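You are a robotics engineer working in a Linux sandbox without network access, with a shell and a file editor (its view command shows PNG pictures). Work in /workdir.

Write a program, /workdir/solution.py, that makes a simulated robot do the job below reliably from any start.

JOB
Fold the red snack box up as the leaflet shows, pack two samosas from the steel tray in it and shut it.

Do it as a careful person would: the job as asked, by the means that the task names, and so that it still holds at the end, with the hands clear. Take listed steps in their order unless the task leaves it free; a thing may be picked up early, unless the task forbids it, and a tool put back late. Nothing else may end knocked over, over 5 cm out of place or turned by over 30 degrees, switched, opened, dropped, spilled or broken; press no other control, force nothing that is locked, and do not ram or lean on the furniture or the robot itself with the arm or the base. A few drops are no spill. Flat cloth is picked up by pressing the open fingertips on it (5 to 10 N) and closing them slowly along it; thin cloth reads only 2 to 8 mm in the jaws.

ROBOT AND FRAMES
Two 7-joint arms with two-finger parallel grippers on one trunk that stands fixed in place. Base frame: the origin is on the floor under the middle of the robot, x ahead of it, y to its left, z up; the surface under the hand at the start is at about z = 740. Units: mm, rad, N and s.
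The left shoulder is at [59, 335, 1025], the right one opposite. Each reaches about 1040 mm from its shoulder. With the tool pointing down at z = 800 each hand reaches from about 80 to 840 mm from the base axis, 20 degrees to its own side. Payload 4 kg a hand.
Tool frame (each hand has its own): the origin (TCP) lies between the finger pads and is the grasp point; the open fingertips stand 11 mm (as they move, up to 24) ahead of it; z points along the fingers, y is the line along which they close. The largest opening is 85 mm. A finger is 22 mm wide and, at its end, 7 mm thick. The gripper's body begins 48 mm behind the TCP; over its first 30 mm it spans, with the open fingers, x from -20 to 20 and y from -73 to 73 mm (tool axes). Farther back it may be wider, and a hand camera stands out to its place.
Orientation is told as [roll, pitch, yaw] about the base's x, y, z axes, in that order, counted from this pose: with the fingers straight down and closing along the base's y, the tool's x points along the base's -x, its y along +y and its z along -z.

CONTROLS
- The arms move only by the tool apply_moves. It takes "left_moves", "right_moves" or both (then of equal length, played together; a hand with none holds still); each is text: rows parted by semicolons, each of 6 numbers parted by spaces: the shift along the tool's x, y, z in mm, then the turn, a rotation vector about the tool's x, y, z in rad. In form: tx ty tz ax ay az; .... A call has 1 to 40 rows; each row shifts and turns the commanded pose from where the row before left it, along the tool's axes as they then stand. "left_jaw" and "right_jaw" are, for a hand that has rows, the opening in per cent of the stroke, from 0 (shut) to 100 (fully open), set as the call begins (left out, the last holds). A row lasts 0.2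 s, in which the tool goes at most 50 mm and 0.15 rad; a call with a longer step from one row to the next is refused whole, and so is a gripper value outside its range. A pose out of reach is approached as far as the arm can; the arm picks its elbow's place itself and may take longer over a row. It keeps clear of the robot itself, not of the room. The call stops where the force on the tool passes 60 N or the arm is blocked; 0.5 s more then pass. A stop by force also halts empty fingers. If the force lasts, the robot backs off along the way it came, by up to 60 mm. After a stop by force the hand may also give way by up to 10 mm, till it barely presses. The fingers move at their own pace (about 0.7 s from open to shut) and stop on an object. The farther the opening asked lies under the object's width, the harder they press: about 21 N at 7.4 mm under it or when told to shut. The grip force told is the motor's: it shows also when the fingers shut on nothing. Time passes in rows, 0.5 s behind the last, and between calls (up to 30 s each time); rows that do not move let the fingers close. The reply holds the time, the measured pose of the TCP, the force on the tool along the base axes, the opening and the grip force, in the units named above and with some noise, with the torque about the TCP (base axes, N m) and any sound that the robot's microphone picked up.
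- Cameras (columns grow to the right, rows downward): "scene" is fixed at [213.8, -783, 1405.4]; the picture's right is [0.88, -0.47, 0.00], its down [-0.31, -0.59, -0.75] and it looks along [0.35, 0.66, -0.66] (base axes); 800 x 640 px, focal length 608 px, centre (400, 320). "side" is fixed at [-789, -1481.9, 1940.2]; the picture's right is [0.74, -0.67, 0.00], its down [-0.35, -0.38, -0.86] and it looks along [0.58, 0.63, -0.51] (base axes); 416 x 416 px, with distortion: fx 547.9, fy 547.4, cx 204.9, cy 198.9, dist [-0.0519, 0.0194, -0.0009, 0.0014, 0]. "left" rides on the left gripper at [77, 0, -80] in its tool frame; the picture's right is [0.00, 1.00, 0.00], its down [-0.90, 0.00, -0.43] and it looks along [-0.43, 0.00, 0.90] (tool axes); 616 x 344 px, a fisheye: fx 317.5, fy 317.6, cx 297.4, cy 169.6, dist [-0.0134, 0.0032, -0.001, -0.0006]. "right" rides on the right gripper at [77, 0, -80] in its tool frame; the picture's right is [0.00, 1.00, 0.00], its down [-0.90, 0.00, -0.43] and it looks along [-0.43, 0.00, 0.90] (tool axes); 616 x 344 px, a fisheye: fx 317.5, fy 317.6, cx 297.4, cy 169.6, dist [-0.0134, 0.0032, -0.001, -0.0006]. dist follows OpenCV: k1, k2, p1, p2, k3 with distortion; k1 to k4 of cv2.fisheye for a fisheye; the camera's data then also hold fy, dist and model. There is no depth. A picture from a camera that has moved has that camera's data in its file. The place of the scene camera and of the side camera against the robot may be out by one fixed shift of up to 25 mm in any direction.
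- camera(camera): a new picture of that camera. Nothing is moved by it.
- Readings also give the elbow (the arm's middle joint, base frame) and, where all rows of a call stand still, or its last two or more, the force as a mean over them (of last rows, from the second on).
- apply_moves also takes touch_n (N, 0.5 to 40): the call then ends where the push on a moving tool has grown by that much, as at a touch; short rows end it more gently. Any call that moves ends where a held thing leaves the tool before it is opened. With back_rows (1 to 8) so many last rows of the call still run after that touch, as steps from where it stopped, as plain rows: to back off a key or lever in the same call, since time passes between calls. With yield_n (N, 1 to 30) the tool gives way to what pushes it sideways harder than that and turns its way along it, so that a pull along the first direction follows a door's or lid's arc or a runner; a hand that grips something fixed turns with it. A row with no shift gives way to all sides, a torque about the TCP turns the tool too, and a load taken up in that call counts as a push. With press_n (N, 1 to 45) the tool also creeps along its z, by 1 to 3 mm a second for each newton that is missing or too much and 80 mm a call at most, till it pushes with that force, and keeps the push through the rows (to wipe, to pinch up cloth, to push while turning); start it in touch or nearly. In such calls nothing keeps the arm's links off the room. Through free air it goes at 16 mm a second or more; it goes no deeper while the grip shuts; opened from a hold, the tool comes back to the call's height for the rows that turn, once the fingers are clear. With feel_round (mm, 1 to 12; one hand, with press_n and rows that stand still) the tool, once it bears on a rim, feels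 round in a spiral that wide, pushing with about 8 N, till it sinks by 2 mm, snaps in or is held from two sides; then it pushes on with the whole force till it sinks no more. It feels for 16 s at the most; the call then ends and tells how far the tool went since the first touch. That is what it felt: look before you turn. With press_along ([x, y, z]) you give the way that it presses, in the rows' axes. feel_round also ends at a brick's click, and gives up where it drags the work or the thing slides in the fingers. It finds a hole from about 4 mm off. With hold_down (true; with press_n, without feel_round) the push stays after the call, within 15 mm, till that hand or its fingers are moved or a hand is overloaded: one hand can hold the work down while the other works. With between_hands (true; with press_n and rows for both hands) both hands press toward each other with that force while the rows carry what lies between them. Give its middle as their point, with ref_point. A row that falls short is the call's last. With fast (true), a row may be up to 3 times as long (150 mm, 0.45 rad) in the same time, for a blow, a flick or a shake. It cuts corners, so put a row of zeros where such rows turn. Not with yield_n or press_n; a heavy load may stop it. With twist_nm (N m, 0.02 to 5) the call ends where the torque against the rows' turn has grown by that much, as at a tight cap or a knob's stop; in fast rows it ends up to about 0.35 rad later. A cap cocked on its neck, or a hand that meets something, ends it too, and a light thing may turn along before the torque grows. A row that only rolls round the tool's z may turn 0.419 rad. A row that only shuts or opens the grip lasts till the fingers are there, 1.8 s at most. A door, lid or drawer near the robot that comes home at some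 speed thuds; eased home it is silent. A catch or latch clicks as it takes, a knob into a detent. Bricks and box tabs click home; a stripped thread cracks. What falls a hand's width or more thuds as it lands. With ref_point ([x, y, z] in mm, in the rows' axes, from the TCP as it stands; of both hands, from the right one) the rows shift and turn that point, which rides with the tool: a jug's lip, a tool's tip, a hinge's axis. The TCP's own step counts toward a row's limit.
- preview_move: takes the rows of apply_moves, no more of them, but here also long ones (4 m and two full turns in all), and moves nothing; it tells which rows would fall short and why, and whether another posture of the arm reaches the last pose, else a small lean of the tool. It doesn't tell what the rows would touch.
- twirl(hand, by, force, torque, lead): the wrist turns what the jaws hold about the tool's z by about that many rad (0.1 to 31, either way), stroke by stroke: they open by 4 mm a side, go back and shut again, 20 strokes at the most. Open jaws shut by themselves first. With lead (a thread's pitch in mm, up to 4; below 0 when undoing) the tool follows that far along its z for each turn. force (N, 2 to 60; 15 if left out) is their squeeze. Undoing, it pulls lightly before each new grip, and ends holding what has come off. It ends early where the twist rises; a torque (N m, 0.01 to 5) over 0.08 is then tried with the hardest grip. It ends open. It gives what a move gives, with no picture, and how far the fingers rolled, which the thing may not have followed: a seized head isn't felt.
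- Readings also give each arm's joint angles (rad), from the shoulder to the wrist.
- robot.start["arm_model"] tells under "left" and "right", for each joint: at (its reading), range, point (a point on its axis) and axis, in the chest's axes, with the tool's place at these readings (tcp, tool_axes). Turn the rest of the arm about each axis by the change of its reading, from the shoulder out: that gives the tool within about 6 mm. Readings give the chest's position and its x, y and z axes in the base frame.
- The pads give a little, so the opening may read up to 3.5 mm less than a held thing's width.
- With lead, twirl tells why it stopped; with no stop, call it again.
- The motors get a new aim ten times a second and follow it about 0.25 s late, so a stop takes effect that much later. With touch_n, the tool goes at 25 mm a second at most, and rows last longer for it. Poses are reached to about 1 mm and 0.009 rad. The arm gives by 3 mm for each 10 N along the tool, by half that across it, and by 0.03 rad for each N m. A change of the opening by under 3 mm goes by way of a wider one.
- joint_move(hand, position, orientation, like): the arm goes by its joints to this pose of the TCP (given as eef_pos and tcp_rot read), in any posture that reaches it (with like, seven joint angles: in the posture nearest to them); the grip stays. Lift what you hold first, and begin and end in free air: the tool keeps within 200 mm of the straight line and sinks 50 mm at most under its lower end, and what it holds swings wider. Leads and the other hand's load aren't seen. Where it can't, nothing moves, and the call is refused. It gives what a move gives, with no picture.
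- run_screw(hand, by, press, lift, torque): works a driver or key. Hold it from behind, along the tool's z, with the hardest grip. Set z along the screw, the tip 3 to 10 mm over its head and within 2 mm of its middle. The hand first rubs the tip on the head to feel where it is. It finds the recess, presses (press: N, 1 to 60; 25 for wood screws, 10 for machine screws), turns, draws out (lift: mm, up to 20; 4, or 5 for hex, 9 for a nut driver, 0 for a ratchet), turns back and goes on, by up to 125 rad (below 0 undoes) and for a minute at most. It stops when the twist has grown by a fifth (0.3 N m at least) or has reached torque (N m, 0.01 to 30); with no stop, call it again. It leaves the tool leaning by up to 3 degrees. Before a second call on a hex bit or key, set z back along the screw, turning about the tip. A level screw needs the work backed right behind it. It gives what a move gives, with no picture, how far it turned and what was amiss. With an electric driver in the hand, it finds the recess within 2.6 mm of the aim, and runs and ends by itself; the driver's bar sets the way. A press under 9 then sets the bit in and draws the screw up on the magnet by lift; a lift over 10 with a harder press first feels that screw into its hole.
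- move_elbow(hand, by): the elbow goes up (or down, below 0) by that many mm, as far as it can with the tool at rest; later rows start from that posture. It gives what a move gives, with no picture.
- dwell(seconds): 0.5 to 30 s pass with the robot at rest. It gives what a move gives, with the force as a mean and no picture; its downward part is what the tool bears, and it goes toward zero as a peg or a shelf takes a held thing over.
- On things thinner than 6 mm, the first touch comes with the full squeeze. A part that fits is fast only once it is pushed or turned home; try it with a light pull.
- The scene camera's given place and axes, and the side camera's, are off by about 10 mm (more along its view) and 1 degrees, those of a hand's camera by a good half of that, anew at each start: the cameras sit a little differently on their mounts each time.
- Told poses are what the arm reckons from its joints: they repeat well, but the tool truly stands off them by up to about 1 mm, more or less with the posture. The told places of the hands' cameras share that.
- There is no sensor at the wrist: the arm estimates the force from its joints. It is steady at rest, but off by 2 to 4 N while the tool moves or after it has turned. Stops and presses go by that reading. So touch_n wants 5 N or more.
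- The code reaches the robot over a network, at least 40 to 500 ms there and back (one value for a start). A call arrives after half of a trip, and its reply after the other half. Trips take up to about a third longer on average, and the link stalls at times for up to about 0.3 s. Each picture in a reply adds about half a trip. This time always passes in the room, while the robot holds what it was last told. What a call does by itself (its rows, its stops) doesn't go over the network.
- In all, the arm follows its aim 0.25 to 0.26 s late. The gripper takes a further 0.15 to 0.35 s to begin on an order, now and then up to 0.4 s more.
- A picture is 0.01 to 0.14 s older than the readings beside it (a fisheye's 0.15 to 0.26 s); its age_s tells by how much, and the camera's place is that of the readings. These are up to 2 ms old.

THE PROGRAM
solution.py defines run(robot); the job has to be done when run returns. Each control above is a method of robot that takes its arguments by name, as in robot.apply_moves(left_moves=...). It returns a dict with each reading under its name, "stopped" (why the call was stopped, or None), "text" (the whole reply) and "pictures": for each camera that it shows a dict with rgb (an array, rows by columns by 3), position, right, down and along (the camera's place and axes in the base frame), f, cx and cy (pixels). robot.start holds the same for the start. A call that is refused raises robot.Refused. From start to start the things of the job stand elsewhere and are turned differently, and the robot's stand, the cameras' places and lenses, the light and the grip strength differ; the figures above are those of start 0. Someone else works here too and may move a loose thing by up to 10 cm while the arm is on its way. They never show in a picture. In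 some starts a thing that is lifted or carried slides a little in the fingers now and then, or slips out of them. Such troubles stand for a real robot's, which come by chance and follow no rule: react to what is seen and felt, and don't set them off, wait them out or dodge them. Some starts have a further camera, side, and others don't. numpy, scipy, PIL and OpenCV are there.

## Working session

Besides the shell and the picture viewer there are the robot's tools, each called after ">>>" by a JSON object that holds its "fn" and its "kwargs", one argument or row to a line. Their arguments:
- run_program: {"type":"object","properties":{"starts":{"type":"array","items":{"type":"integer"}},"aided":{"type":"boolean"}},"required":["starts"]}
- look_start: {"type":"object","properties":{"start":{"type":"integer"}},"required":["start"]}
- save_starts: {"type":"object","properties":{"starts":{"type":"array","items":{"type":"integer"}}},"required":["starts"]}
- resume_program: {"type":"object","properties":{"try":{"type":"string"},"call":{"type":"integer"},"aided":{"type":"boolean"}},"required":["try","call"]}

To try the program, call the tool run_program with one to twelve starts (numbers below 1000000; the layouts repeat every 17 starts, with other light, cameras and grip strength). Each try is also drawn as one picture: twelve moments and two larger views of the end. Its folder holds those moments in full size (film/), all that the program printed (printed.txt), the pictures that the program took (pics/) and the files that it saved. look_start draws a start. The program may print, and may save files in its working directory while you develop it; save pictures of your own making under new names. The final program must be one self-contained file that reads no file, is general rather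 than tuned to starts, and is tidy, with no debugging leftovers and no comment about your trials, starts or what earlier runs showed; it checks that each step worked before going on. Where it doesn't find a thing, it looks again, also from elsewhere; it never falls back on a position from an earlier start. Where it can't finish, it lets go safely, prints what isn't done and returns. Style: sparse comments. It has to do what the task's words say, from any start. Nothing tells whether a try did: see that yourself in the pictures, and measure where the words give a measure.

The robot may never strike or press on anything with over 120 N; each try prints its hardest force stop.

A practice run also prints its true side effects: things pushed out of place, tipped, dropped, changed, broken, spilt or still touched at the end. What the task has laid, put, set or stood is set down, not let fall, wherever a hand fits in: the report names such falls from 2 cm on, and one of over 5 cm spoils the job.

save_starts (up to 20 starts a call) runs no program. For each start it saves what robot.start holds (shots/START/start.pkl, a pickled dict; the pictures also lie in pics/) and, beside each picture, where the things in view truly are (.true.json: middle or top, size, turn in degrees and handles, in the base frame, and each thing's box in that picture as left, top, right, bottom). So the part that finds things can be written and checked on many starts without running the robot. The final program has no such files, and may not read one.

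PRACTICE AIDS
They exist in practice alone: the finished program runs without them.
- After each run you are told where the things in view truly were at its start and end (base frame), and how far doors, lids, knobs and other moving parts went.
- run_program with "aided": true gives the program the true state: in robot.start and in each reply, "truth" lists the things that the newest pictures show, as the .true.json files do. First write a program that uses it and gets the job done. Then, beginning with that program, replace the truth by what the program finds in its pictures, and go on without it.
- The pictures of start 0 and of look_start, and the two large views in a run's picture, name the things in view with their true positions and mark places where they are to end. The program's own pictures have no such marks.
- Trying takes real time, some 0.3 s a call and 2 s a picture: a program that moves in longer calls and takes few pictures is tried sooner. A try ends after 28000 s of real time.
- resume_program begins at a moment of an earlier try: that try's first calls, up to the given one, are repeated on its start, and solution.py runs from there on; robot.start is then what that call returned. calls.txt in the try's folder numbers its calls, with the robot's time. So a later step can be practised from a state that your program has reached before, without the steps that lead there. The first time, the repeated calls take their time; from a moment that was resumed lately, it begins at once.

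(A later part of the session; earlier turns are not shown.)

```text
truly, at the end (base frame, mm): red snack box middle [426.0, -73.0, 741.0], turned -174.0 degrees; samosa middle [474.0, -88.0, 752.0], turned -114.0 degrees; red snack box inside top [427.0, -75.0, 743.0], turned -174.0 degrees; samosa middle [384.0, -95.0, 752.0], turned 125.0 degrees; red snack box wall top middle [417.0, 15.0, 791.0], turned to 89.5 degrees (shut 90.0, open 0.0); red snack box right front ear middle [350.0, 8.0, 766.0], turned to 89.6 degrees (shut 90.0, open 0.0); red snack box front wall middle [417.0, 18.0, 766.0], turned to 89.4 degrees (shut 90.0, open 0.0); red snack box lid flap middle [418.0, 7.0, 769.0], turned to 86.6 degrees (shut 90.0, open 0.0); red snack box inner wall middle [417.0, 11.0, 766.0], turned to 89.7 degrees (shut 90.0, open 0.0); red snack box lid middle [427.0, -80.0, 790.0], turned to 93.1 degrees (shut 90.0, open 0.0); red snack box right back ear middle [367.0, -169.0, 766.0], turned to 89.4 degrees (shut 90.0, open 0.0); red snack box back wall middle [436.0, -165.0, 766.0], turned to 87.5 degrees (shut 90.0, open 0.0); red snack box left front ear middle [484.0, 22.0, 766.0], turned to 89.6 degrees (shut 90.0, open 0.0); red snack box right lid wing middle [337.0, -87.0, 770.0], turned to 94.1 degrees (shut 90.0, open 0.0); red snack box right side middle [330.0, -83.0, 766.0], turned to 89.3 degrees (shut 90.0, open 0.0); red snack box left back ear middle [505.0, -154.0, 766.0], turned to 89.4 degrees (shut 90.0, open 0.0)
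truly, parts that move: red snack box left back ear turns from 90 (shut) to 0 (open) degrees: 0 at the start, -7.2 to 152.6 on the way, 89.4 at the end; red snack box back wall turns from 90 (shut) to 0 (open) degrees: -0 at the start, -2.2 to 90.5 on the way, 87.5 at the end; red snack box left lid wing turns from 90 (shut) to 0 (open) degrees: 0 at the start, 0 to 161.1 on the way, 94 at the end; red snack box lid turns from 90 (shut) to 0 (open) degrees: 0 at the start, -1.1 to 93.1 on the way, 93.1 at the end; red snack box left side turns from 90 (shut) to 0 (open) degrees: 0 at the start, 0 to 138 on the way, 89.3 at the end; red snack box right back ear turns from 90 (shut) to 0 (open) degrees: 0 at the start, -13 to 162.9 on the way, 89.4 at the end; red snack box right lid wing turns from 90 (shut) to 0 (open) degrees: 0 at the start, 0 to 160.7 on the way, 94.1 at the end; red snack box lid flap turns from 90 (shut) to 0 (open) degrees: 0 at the start, -3.2 to 93.7 on the way, 86.6 at the end
The box is folded, holds two samosas and is shut.

start 223655: the program ran to its end; ended at 883 s after 452 calls; force stops 0; side effects: none; picture: runs/073_start223655/film.png
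truly, at the start (base frame, mm): red snack box middle [495.0, -103.0, 741.0], turned 168.0 degrees; samosa middle [527.0, 289.0, 753.0], turned 133.0 degrees; red snack box inside top [494.0, -105.0, 743.0], turned 168.0 degrees; samosa middle [474.0, 226.0, 753.0], turned -27.0 degrees; red snack box back wall middle [471.0, -217.0, 741.0], turned to -0.0 degrees (shut 90.0, open 0.0); red snack box right back ear middle [353.0, -192.0, 741.0], turned to 0.0 degrees (shut 90.0, open 0.0); red snack box right side middle [376.0, -78.0, 741.0], turned to 0.0 degrees (shut 90.0, open 0.0); steel tray middle [502.0, 258.0, 745.0], turned -39.0 degrees; red snack box lid middle [448.0, -326.0, 741.0], turned to 0.0 degrees (shut 90.0, open 0.0); red snack box right lid wing middle [339.0, -306.0, 741.0], turned to 0.0 degrees (shut 90.0, open 0.0); red snack box right front ear middle [400.0, 36.0, 741.0], turned to -0.0 degrees (shut 90.0, open 0.0); red snack box left back ear middle [589.0, -241.0, 741.0], turned to 0.0 degrees (shut 90.0, open 0.0); red snack box inner wall middle [530.0, 65.0, 741.0], turned to -0.0 degrees (shut 90.0, open 0.0); red snack box left side middle [613.0, -128.0, 741.0], turned to 0.0 degrees (shut 90.0, open 0.0); red snack box front wall middle [518.0, 11.0, 741.0], turned to -0.0 degrees (shut 90.0, open 0.0); red snack box wall top middle [524.0, 38.0, 741.0], turned to -0.0 degrees (shut 90.0, open 0.0)
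truly, at the end (base frame, mm): red snack box middle [503.0, -103.0, 741.0], turned 177.0 degrees; samosa middle [532.0, -121.0, 752.0], turned 115.0 degrees; red snack box inside top [503.0, -105.0, 743.0], turned 177.0 degrees; samosa middle [467.0, -101.0, 752.0], turned -2.0 degrees; red snack box wall top middle [508.0, -15.0, 791.0], turned to 86.2 degrees (shut 90.0, open 0.0); red snack box right front ear middle [441.0, -11.0, 766.0], turned to 89.6 degrees (shut 90.0, open 0.0); red snack box front wall middle [508.0, -11.0, 766.0], turned to 89.4 degrees (shut 90.0, open 0.0); red snack box inner wall middle [508.0, -19.0, 767.0], turned to 92.9 degrees (shut 90.0, open 0.0); red snack box lid flap middle [508.0, -23.0, 768.0], turned to 86.3 degrees (shut 90.0, open 0.0); red snack box lid middle [503.0, -110.0, 789.0], turned to 93.4 degrees (shut 90.0, open 0.0); red snack box back wall middle [499.0, -196.0, 766.0], turned to 87.5 degrees (shut 90.0, open 0.0); red snack box right back ear middle [430.0, -188.0, 766.0], turned to 89.5 degrees (shut 90.0, open 0.0); red snack box left front ear middle [576.0, -18.0, 766.0], turned to 89.6 degrees (shut 90.0, open 0.0); red snack box right lid wing middle [412.0, -102.0, 770.0], turned to 92.6 degrees (shut 90.0, open 0.0); red snack box right side middle [407.0, -98.0, 766.0], turned to 89.4 degrees (shut 90.0, open 0.0); red snack box left back ear middle [568.0, -195.0, 766.0], turned to 89.5 degrees (shut 90.0, open 0.0)
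truly, parts that move: red snack box back wall turns from 90 (shut) to 0 (open) degrees: -0 at the start, -2.2 to 90.5 on the way, 87.5 at the end; red snack box right back ear turns from 90 (shut) to 0 (open) degrees: 0 at the start, -11.6 to 154.9 on the way, 89.5 at the end; red snack box right side turns from 90 (shut) to 0 (open) degrees: 0 at the start, 0 to 140.1 on the way, 89.4 at the end; red snack box lid turns from 90 (shut) to 0 (open) degrees: 0 at the start, -1.1 to 93.4 on the way, 93.4 at the end; red snack box right lid wing turns from 90 (shut) to 0 (open) degrees: 0 at the start, -0.1 to 160.1 on the way, 92.6 at the end; red snack box right front ear turns from 90 (shut) to 0 (open) degrees: -0 at the start, -11.6 to 135.4 on the way, 89.6 at the end; red snack box left back ear turns from 90 (shut) to 0 (open) degrees: 0 at the start, -6.3 to 152.5 on the way, 89.5 at the end; red snack box inner wall turns from 90 (shut) to 0 (open) degrees: -0 at the start, -0 to 121.6 on the way, 92.9 at the end
The box is folded, holds two samosas and is shut.

start 151372: the program ran to its end; ended at 850 s after 452 calls; force stops 0; side effects: none; picture: runs/073_start151372/film.png
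truly, at the start (base frame, mm): red snack box middle [457.0, -39.0, 741.0], turned 167.0 degrees; samosa middle [464.0, 284.0, 753.0], turned -56.0 degrees; red snack box inside top [456.0, -41.0, 743.0], turned 167.0 degrees; samosa middle [527.0, 339.0, 753.0], turned 144.0 degrees; red snack box left side middle [575.0, -65.0, 741.0], turned to 0.0 degrees (shut 90.0, open 0.0); red snack box left back ear middle [550.0, -178.0, 741.0], turned to 0.0 degrees (shut 90.0, open 0.0); steel tray middle [494.0, 312.0, 745.0], turned 132.0 degrees; red snack box back wall middle [432.0, -153.0, 741.0], turned to -0.0 degrees (shut 90.0, open 0.0); red snack box left front ear middle [600.0, 49.0, 741.0], turned to -0.0 degrees (shut 90.0, open 0.0); red snack box front wall middle [482.0, 74.0, 741.0], turned to -0.0 degrees (shut 90.0, open 0.0); leaflet middle [793.0, 0.0, 873.0], turned -87.0 degrees; red snack box wall top middle [488.0, 102.0, 741.0], turned to -0.0 degrees (shut 90.0, open 0.0); red snack box left lid wing middle [515.0, -288.0, 741.0], turned to 0.0 degrees (shut 90.0, open 0.0); red snack box right side middle [339.0, -13.0, 741.0], turned to 0.0 degrees (shut 90.0, open 0.0); red snack box lid middle [407.0, -261.0, 741.0], turned to 0.0 degrees (shut 90.0, open 0.0); red snack box inner wall middle [494.0, 128.0, 741.0], turned to 0.0 degrees (shut 90.0, open 0.0)
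truly, at the end (base frame, mm): red snack box middle [463.0, -39.0, 741.0], turned 177.0 degrees; samosa middle [496.0, -56.0, 752.0], turned 117.0 degrees; red snack box inside top [463.0, -41.0, 743.0], turned 177.0 degrees; samosa middle [434.0, -32.0, 752.0], turned -63.0 degrees; red snack box wall top middle [468.0, 49.0, 791.0], turned to 87.8 degrees (shut 90.0, open 0.0); red snack box right front ear middle [400.0, 53.0, 766.0], turned to 89.6 degrees (shut 90.0, open 0.0); red snack box lid flap middle [467.0, 41.0, 769.0], turned to 86.7 degrees (shut 90.0, open 0.0); red snack box front wall middle [468.0, 53.0, 766.0], turned to 89.4 degrees (shut 90.0, open 0.0); red snack box inner wall middle [467.0, 46.0, 767.0], turned to 91.4 degrees (shut 90.0, open 0.0); red snack box back wall middle [459.0, -132.0, 766.0], turned to 87.5 degrees (shut 90.0, open 0.0); red snack box lid middle [463.0, -46.0, 790.0], turned to 93.0 degrees (shut 90.0, open 0.0); red snack box right back ear middle [390.0, -124.0, 766.0], turned to 89.4 degrees (shut 90.0, open 0.0); red snack box left front ear middle [535.0, 46.0, 766.0], turned to 89.6 degrees (shut 90.0, open 0.0); red snack box right lid wing middle [373.0, -39.0, 771.0], turned to 96.7 degrees (shut 90.0, open 0.0); red snack box right side middle [367.0, -34.0, 766.0], turned to 89.3 degrees (shut 90.0, open 0.0); red snack box left back ear middle [528.0, -131.0, 766.0], turned to 89.5 degrees (shut 90.0, open 0.0)
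truly, parts that move: red snack box left side turns from 90 (shut) to 0 (open) degrees: 0 at the start, 0 to 137.2 on the way, 89.3 at the end; red snack box left back ear turns from 90 (shut) to 0 (open) degrees: 0 at the start, -5.4 to 154.6 on the way, 89.5 at the end; red snack box back wall turns from 90 (shut) to 0 (open) degrees: -0 at the start, -2.2 to 90.5 on the way, 87.5 at the end; red snack box left front ear turns from 90 (shut) to 0 (open) degrees: -0 at the start, -5.5 to 138.4 on the way, 89.6 at the end; red snack box front wall turns from 90 (shut) to 0 (open) degrees: -0 at the start, -0.1 to 92 on the way, 89.4 at the end; red snack box wall top turns from 90 (shut) to 0 (open) degrees: -0 at the start, -0 to 91.2 on the way, 87.8 at the end; red snack box left lid wing turns from 90 (shut) to 0 (open) degrees: 0 at the start, 0 to 161.2 on the way, 94.2 at the end; red snack box right side turns from 90 (shut) to 0 (open) degrees: 0 at the start, 0 to 140.8 on the way, 89.3 at the end
The box is folded, holds two samosas and is shut.

start 125109: the program ran to its end; ended at 1075 s after 509 calls; force stops 0; side effects: none; picture: runs/073_start125109/film.png
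truly, at the start (base frame, mm): red snack box middle [481.0, -151.0, 741.0], turned 161.0 degrees; samosa middle [358.0, 136.0, 753.0], turned -32.0 degrees; red snack box inside top [480.0, -152.0, 743.0], turned 161.0 degrees; samosa middle [416.0, 195.0, 753.0], turned 128.0 degrees; red snack box back wall middle [443.0, -261.0, 741.0], turned to -0.0 degrees (shut 90.0, open 0.0); red snack box left back ear middle [558.0, -299.0, 741.0], turned to 0.0 degrees (shut 90.0, open 0.0); red snack box left side middle [596.0, -190.0, 741.0], turned to 0.0 degrees (shut 90.0, open 0.0); steel tray middle [388.0, 165.0, 745.0], turned -44.0 degrees; red snack box right back ear middle [329.0, -221.0, 741.0], turned to 0.0 degrees (shut 90.0, open 0.0); leaflet middle [757.0, -223.0, 873.0], turned -101.0 degrees; red snack box right side middle [366.0, -111.0, 741.0], turned to 0.0 degrees (shut 90.0, open 0.0); red snack box lid middle [407.0, -366.0, 741.0], turned to 0.0 degrees (shut 90.0, open 0.0); red snack box inner wall middle [537.0, 12.0, 741.0], turned to -0.0 degrees (shut 90.0, open 0.0); red snack box front wall middle [519.0, -41.0, 741.0], turned to -0.0 degrees (shut 90.0, open 0.0); red snack box left lid wing middle [511.0, -405.0, 741.0], turned to 0.0 degrees (shut 90.0, open 0.0); red snack box left front ear middle [634.0, -79.0, 741.0], turned to -0.0 degrees (shut 90.0, open 0.0)
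truly, at the end (base frame, mm): red snack box middle [475.0, -151.0, 741.0], turned 172.0 degrees; samosa middle [502.0, -172.0, 752.0], turned 112.0 degrees; red snack box inside top [475.0, -153.0, 743.0], turned 172.0 degrees; samosa middle [436.0, -150.0, 752.0], turned -8.0 degrees; red snack box wall top middle [487.0, -63.0, 790.0], turned to 91.8 degrees (shut 90.0, open 0.0); red snack box right front ear middle [421.0, -54.0, 765.0], turned to 89.6 degrees (shut 90.0, open 0.0); red snack box front wall middle [488.0, -60.0, 766.0], turned to 89.4 degrees (shut 90.0, open 0.0); red snack box lid flap middle [486.0, -72.0, 768.0], turned to 86.5 degrees (shut 90.0, open 0.0); red snack box inner wall middle [487.0, -67.0, 766.0], turned to 87.3 degrees (shut 90.0, open 0.0); red snack box lid middle [474.0, -158.0, 789.0], turned to 93.1 degrees (shut 90.0, open 0.0); red snack box back wall middle [463.0, -243.0, 766.0], turned to 87.5 degrees (shut 90.0, open 0.0); red snack box right back ear middle [395.0, -229.0, 765.0], turned to 89.5 degrees (shut 90.0, open 0.0); red snack box left front ear middle [554.0, -73.0, 766.0], turned to 89.6 degrees (shut 90.0, open 0.0); red snack box right lid wing middle [386.0, -143.0, 771.0], turned to 98.5 degrees (shut 90.0, open 0.0); red snack box right side middle [380.0, -138.0, 766.0], turned to 91.2 degrees (shut 90.0, open 0.0); red snack box left back ear middle [532.0, -248.0, 766.0], turned to 89.4 degrees (shut 90.0, open 0.0)
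truly, parts that move: red snack box back wall turns from 90 (shut) to 0 (open) degrees: -0 at the start, -2.2 to 90.6 on the way, 87.5 at the end; red snack box left back ear turns from 90 (shut) to 0 (open) degrees: 0 at the start, -7 to 154.4 on the way, 89.4 at the end; red snack box left side turns from 90 (shut) to 0 (open) degrees: 0 at the start, 0 to 138 on the way, 89.4 at the end; red snack box right back ear turns from 90 (shut) to 0 (open) degrees: 0 at the start, -12.4 to 163.4 on the way, 89.5 at the end; red snack box right side turns from 90 (shut) to 0 (open) degrees: 0 at the start, 0 to 140.5 on the way, 91.2 at the end; red snack box lid turns from 90 (shut) to 0 (open) degrees: 0 at the start, -1.1 to 93.1 on the way, 93.1 at the end; red snack box inner wall turns from 90 (shut) to 0 (open) degrees: -0 at the start, -0.9 to 110.2 on the way, 87.3 at the end; red snack box front wall turns from 90 (shut) to 0 (open) degrees: -0 at the start, -0.1 to 90.7 on the way, 89.4 at the end
retry roll the front wall (3,)
retry roll the front wall (6,)
retry roll the front wall (6,)
The box is folded, holds two samosas and is shut.

start 73073: the program ran to its end; ended at 952 s after 441 calls; force stops 0; side effects: none; picture: runs/073_start73073/film.png
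truly, at the start (base frame, mm): red snack box middle [432.0, -73.0, 741.0], turned 152.0 degrees; samosa middle [405.0, 344.0, 753.0], turned -167.0 degrees; red snack box inside top [431.0, -75.0, 743.0], turned 152.0 degrees; samosa middle [435.0, 267.0, 753.0], turned 33.0 degrees; steel tray middle [421.0, 307.0, 745.0], turned 21.0 degrees; red baby t-shirt middle [673.0, 367.0, 760.0], its own corners (two of the hem, then the upper outer ends) [[629.0, 388.0, 741.0], [661.0, 384.0, 742.0], [611.0, 397.0, 743.0], [704.0, 313.0, 741.0]], the middle of its top edge [681.0, 436.0, 742.0], 28% lying open; red snack box left side middle [539.0, -130.0, 741.0], turned to 0.0 degrees (shut 90.0, open 0.0); red snack box back wall middle [378.0, -176.0, 741.0], turned to -0.0 degrees (shut 90.0, open 0.0); red snack box front wall middle [485.0, 30.0, 741.0], turned to -0.0 degrees (shut 90.0, open 0.0); red snack box left back ear middle [485.0, -232.0, 741.0], turned to 0.0 degrees (shut 90.0, open 0.0); red snack box right side middle [324.0, -17.0, 741.0], turned to 0.0 degrees (shut 90.0, open 0.0); red snack box wall top middle [498.0, 54.0, 741.0], turned to -0.0 degrees (shut 90.0, open 0.0); red snack box left front ear middle [593.0, -25.0, 741.0], turned to -0.0 degrees (shut 90.0, open 0.0); leaflet middle [718.0, -34.0, 873.0], turned -82.0 degrees; red snack box right back ear middle [271.0, -120.0, 741.0], turned to 0.0 degrees (shut 90.0, open 0.0); red snack box inner wall middle [511.0, 79.0, 741.0], turned to 0.0 degrees (shut 90.0, open 0.0)
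truly, at the end (base frame, mm): red snack box middle [432.0, -78.0, 741.0], turned 178.0 degrees; red snack box inside top [431.0, -80.0, 743.0], turned 178.0 degrees; samosa middle [395.0, -85.0, 752.0], turned 178.0 degrees; red snack box wall top middle [435.0, 10.0, 791.0], turned to 89.8 degrees (shut 90.0, open 0.0); red snack box right front ear middle [367.0, 13.0, 766.0], turned to 89.6 degrees (shut 90.0, open 0.0); red snack box front wall middle [435.0, 14.0, 766.0], turned to 89.4 degrees (shut 90.0, open 0.0); red snack box inner wall middle [435.0, 6.0, 766.0], turned to 89.4 degrees (shut 90.0, open 0.0); red snack box lid flap middle [435.0, 2.0, 767.0], turned to 86.1 degrees (shut 90.0, open 0.0); red snack box lid middle [431.0, -85.0, 789.0], turned to 93.6 degrees (shut 90.0, open 0.0); red snack box back wall middle [428.0, -171.0, 766.0], turned to 87.5 degrees (shut 90.0, open 0.0); red snack box right back ear middle [359.0, -164.0, 766.0], turned to 89.4 degrees (shut 90.0, open 0.0); red snack box left front ear middle [502.0, 8.0, 766.0], turned to 89.6 degrees (shut 90.0, open 0.0); red snack box right lid wing middle [342.0, -79.0, 770.0], turned to 96.6 degrees (shut 90.0, open 0.0); red snack box right side middle [335.0, -75.0, 766.0], turned to 89.4 degrees (shut 90.0, open 0.0); red snack box left back ear middle [497.0, -169.0, 766.0], turned to 89.4 degrees (shut 90.0, open 0.0); red snack box left lid wing middle [522.0, -86.0, 770.0], turned to 93.0 degrees (shut 90.0, open 0.0)
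truly, parts that move: red snack box left side turns from 90 (shut) to 0 (open) degrees: 0 at the start, -0.1 to 138.2 on the way, 89.4 at the end; red snack box back wall turns from 90 (shut) to 0 (open) degrees: -0 at the start, -2.1 to 90.5 on the way, 87.5 at the end; red snack box front wall turns from 90 (shut) to 0 (open) degrees: -0 at the start, -0.1 to 92.3 on the way, 89.4 at the end; red snack box left back ear turns from 90 (shut) to 0 (open) degrees: 0 at the start, -7.5 to 151.1 on the way, 89.4 at the end; red snack box right side turns from 90 (shut) to 0 (open) degrees: 0 at the start, 0 to 140.6 on the way, 89.4 at the end; red snack box wall top turns from 90 (shut) to 0 (open) degrees: -0 at the start, -0 to 93.9 on the way, 89.8 at the end; red snack box left front ear turns from 90 (shut) to 0 (open) degrees: -0 at the start, -7.5 to 138.5 on the way, 89.6 at the end; red snack box right back ear turns from 90 (shut) to 0 (open) degrees: 0 at the start, -12.5 to 158.4 on the way, 89.4 at the end
The box is folded, holds two samosas and is shut.

start 498419: the program ran to its end; ended at 1092 s after 469 calls; force stops 0; side effects: none; picture: runs/073_start498419/film.png
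truly, at the start (base frame, mm): red snack box middle [329.0, -44.0, 741.0], turned -178.0 degrees; samosa middle [449.0, 274.0, 753.0], turned 26.0 degrees; red snack box inside top [329.0, -46.0, 743.0], turned -178.0 degrees; samosa middle [429.0, 354.0, 753.0], turned -174.0 degrees; steel tray middle [440.0, 316.0, 745.0], turned 14.0 degrees; red baby t-shirt middle [673.0, 417.0, 760.0], its own corners (two of the hem, then the upper outer ends) [[629.0, 438.0, 741.0], [661.0, 434.0, 742.0], [611.0, 447.0, 743.0], [704.0, 363.0, 741.0]], the middle of its top edge [681.0, 486.0, 742.0], 28% lying open; red snack box left side middle [451.0, -39.0, 741.0], turned to 0.0 degrees (shut 90.0, open 0.0); red snack box left back ear middle [455.0, -155.0, 741.0], turned to 0.0 degrees (shut 90.0, open 0.0); red snack box back wall middle [334.0, -160.0, 741.0], turned to -0.0 degrees (shut 90.0, open 0.0); red snack box left front ear middle [446.0, 78.0, 741.0], turned to -0.0 degrees (shut 90.0, open 0.0); leaflet middle [698.0, 58.0, 873.0], turned -94.0 degrees; red snack box inner wall middle [323.0, 128.0, 741.0], turned to 0.0 degrees (shut 90.0, open 0.0); red snack box left lid wing middle [449.0, -270.0, 741.0], turned to 0.0 degrees (shut 90.0, open 0.0); red snack box front wall middle [325.0, 72.0, 741.0], turned to -0.0 degrees (shut 90.0, open 0.0); red snack box wall top middle [324.0, 100.0, 741.0], turned to -0.0 degrees (shut 90.0, open 0.0); red snack box lid middle [338.0, -271.0, 741.0], turned to 0.0 degrees (shut 90.0, open 0.0)
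truly, at the end (base frame, mm): red snack box middle [421.0, -36.0, 741.0], turned -177.0 degrees; red snack box inside top [421.0, -38.0, 743.0], turned -177.0 degrees; samosa middle [383.0, -41.0, 752.0], turned -176.0 degrees; red snack box wall top middle [416.0, 53.0, 791.0], turned to 88.0 degrees (shut 90.0, open 0.0); red snack box right front ear middle [349.0, 49.0, 766.0], turned to 89.6 degrees (shut 90.0, open 0.0); red snack box front wall middle [416.0, 56.0, 766.0], turned to 89.4 degrees (shut 90.0, open 0.0); red snack box inner wall middle [416.0, 49.0, 767.0], turned to 91.2 degrees (shut 90.0, open 0.0); red snack box lid flap middle [417.0, 44.0, 767.0], turned to 86.1 degrees (shut 90.0, open 0.0); red snack box lid middle [421.0, -43.0, 789.0], turned to 93.6 degrees (shut 90.0, open 0.0); red snack box back wall middle [425.0, -128.0, 766.0], turned to 87.5 degrees (shut 90.0, open 0.0); red snack box right back ear middle [356.0, -128.0, 766.0], turned to 89.5 degrees (shut 90.0, open 0.0); red snack box left front ear middle [484.0, 56.0, 766.0], turned to 89.6 degrees (shut 90.0, open 0.0); red snack box right lid wing middle [330.0, -45.0, 770.0], turned to 92.4 degrees (shut 90.0, open 0.0); red snack box right side middle [324.0, -41.0, 766.0], turned to 89.4 degrees (shut 90.0, open 0.0); red snack box left back ear middle [494.0, -121.0, 766.0], turned to 89.5 degrees (shut 90.0, open 0.0); red snack box left lid wing middle [512.0, -36.0, 770.0], turned to 92.4 degrees (shut 90.0, open 0.0)
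truly, parts that move: red snack box left side turns from 90 (shut) to 0 (open) degrees: 0 at the start, 0 to 138 on the way, 89.4 at the end; red snack box left back ear turns from 90 (shut) to 0 (open) degrees: 0 at the start, -7.1 to 154.2 on the way, 89.5 at the end; red snack box back wall turns from 90 (shut) to 0 (open) degrees: -0 at the start, -2.2 to 90.6 on the way, 87.5 at the end; red snack box left front ear turns from 90 (shut) to 0 (open) degrees: -0 at the start, -7.1 to 138.1 on the way, 89.6 at the end; red snack box inner wall turns from 90 (shut) to 0 (open) degrees: 0 at the start, 0 to 121.7 on the way, 91.2 at the end; red snack box left lid wing turns from 90 (shut) to 0 (open) degrees: 0 at the start, 0 to 157.5 on the way, 92.4 at the end; red snack box front wall turns from 90 (shut) to 0 (open) degrees: -0 at the start, -0.1 to 91.8 on the way, 89.4 at the end; red snack box wall top turns from 90 (shut) to 0 (open) degrees: -0 at the start, -0 to 91.2 on the way, 88 at the end
The box is folded, holds two samosas and is shut.

start 663101: the program ran to its end; ended at 874 s after 440 calls; force stops 0; side effects: none; picture: runs/073_start663101/film.png
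truly, at the start (base frame, mm): red snack box middle [426.0, -112.0, 741.0], turned -164.0 degrees; samosa middle [417.0, 172.0, 753.0], turned 30.0 degrees; red snack box inside top [426.0, -114.0, 743.0], turned -164.0 degrees; samosa middle [393.0, 251.0, 753.0], turned -170.0 degrees; steel tray middle [406.0, 213.0, 745.0], turned 18.0 degrees; red snack box back wall middle [457.0, -224.0, 741.0], turned to -0.0 degrees (shut 90.0, open 0.0); red snack box left side middle [542.0, -79.0, 741.0], turned to 0.0 degrees (shut 90.0, open 0.0); red snack box right side middle [309.0, -145.0, 741.0], turned to 0.0 degrees (shut 90.0, open 0.0); red snack box front wall middle [394.0, 0.0, 741.0], turned to -0.0 degrees (shut 90.0, open 0.0); red snack box left back ear middle [574.0, -190.0, 741.0], turned to 0.0 degrees (shut 90.0, open 0.0); red snack box right back ear middle [341.0, -256.0, 741.0], turned to 0.0 degrees (shut 90.0, open 0.0); red snack box wall top middle [386.0, 27.0, 741.0], turned to -0.0 degrees (shut 90.0, open 0.0); red baby t-shirt middle [673.0, 317.0, 760.0], its own corners (two of the hem, then the upper outer ends) [[629.0, 338.0, 741.0], [661.0, 334.0, 742.0], [611.0, 347.0, 743.0], [704.0, 263.0, 741.0]], the middle of its top edge [681.0, 386.0, 742.0], 28% lying open; red snack box left front ear middle [510.0, 34.0, 741.0], turned to -0.0 degrees (shut 90.0, open 0.0); red snack box right front ear middle [277.0, -32.0, 741.0], turned to -0.0 degrees (shut 90.0, open 0.0); leaflet middle [734.0, -87.0, 873.0], turned -90.0 degrees
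truly, at the end (base frame, mm): red snack box middle [436.0, -121.0, 741.0], turned -176.0 degrees; samosa middle [468.0, -114.0, 752.0], turned 64.0 degrees; red snack box inside top [436.0, -123.0, 743.0], turned -176.0 degrees; samosa middle [398.0, -130.0, 752.0], turned -176.0 degrees; red snack box wall top middle [430.0, -33.0, 791.0], turned to 89.8 degrees (shut 90.0, open 0.0); red snack box right front ear middle [362.0, -38.0, 766.0], turned to 89.6 degrees (shut 90.0, open 0.0); red snack box front wall middle [430.0, -29.0, 766.0], turned to 89.4 degrees (shut 90.0, open 0.0); red snack box lid flap middle [430.0, -41.0, 768.0], turned to 86.2 degrees (shut 90.0, open 0.0); red snack box inner wall middle [430.0, -37.0, 766.0], turned to 89.5 degrees (shut 90.0, open 0.0); red snack box back wall middle [443.0, -213.0, 766.0], turned to 87.5 degrees (shut 90.0, open 0.0); red snack box right back ear middle [373.0, -214.0, 766.0], turned to 89.4 degrees (shut 90.0, open 0.0); red snack box lid middle [437.0, -128.0, 789.0], turned to 93.4 degrees (shut 90.0, open 0.0); red snack box left front ear middle [497.0, -28.0, 766.0], turned to 89.6 degrees (shut 90.0, open 0.0); red snack box right lid wing middle [347.0, -132.0, 770.0], turned to 97.7 degrees (shut 90.0, open 0.0); red snack box right side middle [340.0, -128.0, 766.0], turned to 89.4 degrees (shut 90.0, open 0.0); red snack box left back ear middle [511.0, -204.0, 766.0], turned to 89.4 degrees (shut 90.0, open 0.0)
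truly, parts that move: red snack box back wall turns from 90 (shut) to 0 (open) degrees: -0 at the start, -2.2 to 90.5 on the way, 87.5 at the end; red snack box left side turns from 90 (shut) to 0 (open) degrees: 0 at the start, 0 to 137.8 on the way, 89.4 at the end; red snack box right side turns from 90 (shut) to 0 (open) degrees: 0 at the start, -0.1 to 140.3 on the way, 89.4 at the end; red snack box front wall turns from 90 (shut) to 0 (open) degrees: -0 at the start, -0.1 to 91.9 on the way, 89.4 at the end; red snack box left back ear turns from 90 (shut) to 0 (open) degrees: 0 at the start, -6.7 to 154 on the way, 89.4 at the end; red snack box right back ear turns from 90 (shut) to 0 (open) degrees: 0 at the start, -12 to 157.3 on the way, 89.4 at the end; red snack box wall top turns from 90 (shut) to 0 (open) degrees: -0 at the start, -0 to 94.8 on the way, 89.8 at the end; red snack box left front ear turns from 90 (shut) to 0 (open) degrees: -0 at the start, -6.8 to 138 on the way, 89.6 at the end
The box is folded, holds two samosas and is shut.
```

```bash
cd /workdir; rm -rf /tmp/src_073; cp -r src /tmp/src_073; awk '/STEP 6 /,/STEP 7 /' runs/073_start125109/log.txt | grep -E "fold_front|LOOK|RETRY" | sed -E 's/ S[fn]=[0-9()]*//g; s/ Eb[fn]=[0-9()]*//g; s/^  #//; s/fold_front://' | cut -c1-130
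```

```text
162 821 l[ -0. 210. 100.] F[-1. -0. -1.] o0  box[-0.5  1.  -0.2] 
LOOK #165  err[-0.  -1.   0.2] Eff=80 Efn=77 sup 0.86/198
166 824 l[  1. 211.   9.] F[-1.  1. -0.] o0  box[-0.2  1.  -0.2] 
167 826 l[  1. 201.  -0.] F[-2.  8.  2.] o0  box[-0.1  0.8 -0.4] 
168 827 l[  1. 180.  45.] F[-0.  9.  3.] o0 I=15 F=8 T=30 box[-0.5  0.4 -0.4] 
169 828 l[  1. 179.  45.] F[-0.  7.  2.] o0 F=7 T=32 box[-0.5  0.4 -0.4] 
170 829 l[  1. 197.  10.] F[-2.  9.  0.] o0 I=0 F=-0 T=13 box[-0.5  0.4 -0.4] 
171 832 l[ 1. 59. 86.] F[-1.  0.  0.] o0 I=-1 box[-0.4  0.2 -0.4] 
172 834 l[ 1. 58. 34.] F[ 1. -0. -0.] o0  box[-0.4  0.2 -0.4] 
173 836 l[ 1. 58. 34.] F[ 1. -0.  0.] o0  box[-0.4  0.2 -0.4] 
174 837 l[  0. 167. 127.] F[ 1. -1.  1.] o0  box[-0.4  0.2 -0.4] 
LOOK #181 * err[-0.2 -1.   0.3] Eff=79 Efn=76 F=3(-0) T=9(12) I=-4(-1) sup 0.86/355
RETRY 6
182 821 l[  0. 210. 101.] F[-0. -1. -1.] o0  box[ 0.1  1.  -0.3] 
LOOK #185  err[ 0.2 -1.   0.1] Eff=79 Efn=76 F=3(-0) T=9(12) I=-4(-1) sup 0.86/196
186 824 l[  0. 211.   8.] F[ 0.  0. -1.] o0  box[-0.4  0.9 -0.1] 
187 826 l[  2. 208.  -0.] F[-2. 21.  7.] o0  box[-0.4  0.9 -0.1] 
188 827 l[  1. 175.  44.] F[1. 5. 3.] o0 I=13 F=6 T=51 box[-0.2  0.1 -0.1] 
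189 828 l[  1. 175.  45.] F[1. 5. 3.] o0 T=52 box[-0.2  0.1 -0.1] 
190 829 l[  0. 193.   9.] F[ 1.  3. -1.] o0 I=2 F=1 T=28 box[-0.2  0.1 -0.1] 
191 832 l[-0. 60. 85.] F[ 0.  1. -2.] o0 I=-0 T=26 box[-0.2  0.1 -0.1] 
192 834 l[ 0. 58. 32.] F[ 1. -0.  0.] o0  box[-0.3  0.3 -0.2] 
193 836 l[ 0. 58. 32.] F[ 1. -0.  0.] o0  box[-0.3  0.3 -0.2] 
194 837 l[ -0. 167. 125.] F[ 1.  1. -0.] o0  box[-0.3  0.3 -0.2] 
LOOK #201 * err[-0.4 -1.7  0.4] Eff=78 Efn=75(78) T=17(26) sup 0.83/336
RETRY 6
202 821 l[ -1. 210. 101.] F[-0. -0. -0.] o0  box[ 0.1  1.7 -0.4] 
LOOK #205  err[-0.  -1.8  0.2] Eff=79 Efn=76 T=17(26) sup 0.82/185
206 824 l[  0. 210.   8.] F[1. 0. 0.] o0  box[-0.3  1.8 -0.2] 
207 829 l[  0. 198.  10.] F[-2. 10.  2.] o0 I=0 box[-0.3  1.8 -0.2] 
208 832 l[-0. 59. 85.] F[-1.  2. -1.] o0 I=-1 T=25 box[-0.3  1.8 -0.2] 
209 834 l[ 0. 58. 32.] F[-1.  2. -1.] o0  box[-0.3  1.8 -0.2] 
210 836 l[ 0. 58. 32.] F[-1.  2. -1.] o0  box[-0.3  1.8 -0.2] 
211 837 l[  1. 166. 125.] F[-1.  1. -0.] o0  box[-0.3  1.8 -0.2] 
LOOK #218 * err[-0.4 -1.8  0.4] Eff=78 Efn=75(78) F=4(0) T=16(25) sup 0.82/332
RETRY 6
219 821 l[  0. 210. 100.] F[-0.  0.  0.] o0  box[ 0.1  1.8 -0.4] 
LOOK #222  err[-0.2 -1.7  0.2] Eff=78 Efn=76 F=4(0) T=16(25) sup 0.81/183
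223 824 l[  0. 210.   8.] F[0. 0. 0.] o0  box[-0.1  1.7 -0.2] 
224 829 l[ -0. 198.  10.] F[-2. 10.  3.] o0 I=0 T=26 box[-0.1  1.7 -0.2] 
225 832 l[-0. 59. 85.] F[-1.  3. -0.] o0 I=8 F=86 Eff=94 T=46 Efn=93 box[-0.1  1.7 -0.2] 
226 834 l[ 0. 56. 35.] F[ 0. -1.  4.] o0 I=53 Eff=90 T=72 Efn=90 box[-0.1  1.7 -0.2] 
227 836 l[ 0. 57. 34.] F[-1. -0.  3.] o0 T=74 box[-0.1  1.7 -0.2] 
228 837 l[ -0. 166. 126.] F[-0.  1. -0.] o0 I=29 F=50 Eff=80 T=41 Efn=81 box[-0.1  1.7 -0.2] 
LOOK #235 * err[ 0.  -0.8  0.3] Eff=79 Efn=76(81) F=50 T=35(41) I=35(29) sup 0.81/253
```

```bash
cd /workdir; ls; wc -l src/*.py; diff -r src /tmp/src_073 && echo same
```

```text
__pycache__
dev
mk.py
mk.sh
pics
runs
shots
solution.py
src
start0
   54 src/a_head.py
  129 src/b_model.py
  247 src/c_vision.py
  311 src/d_rig.py
  328 src/e_steps.py
  334 src/f_job.py
 1403 total
same
```

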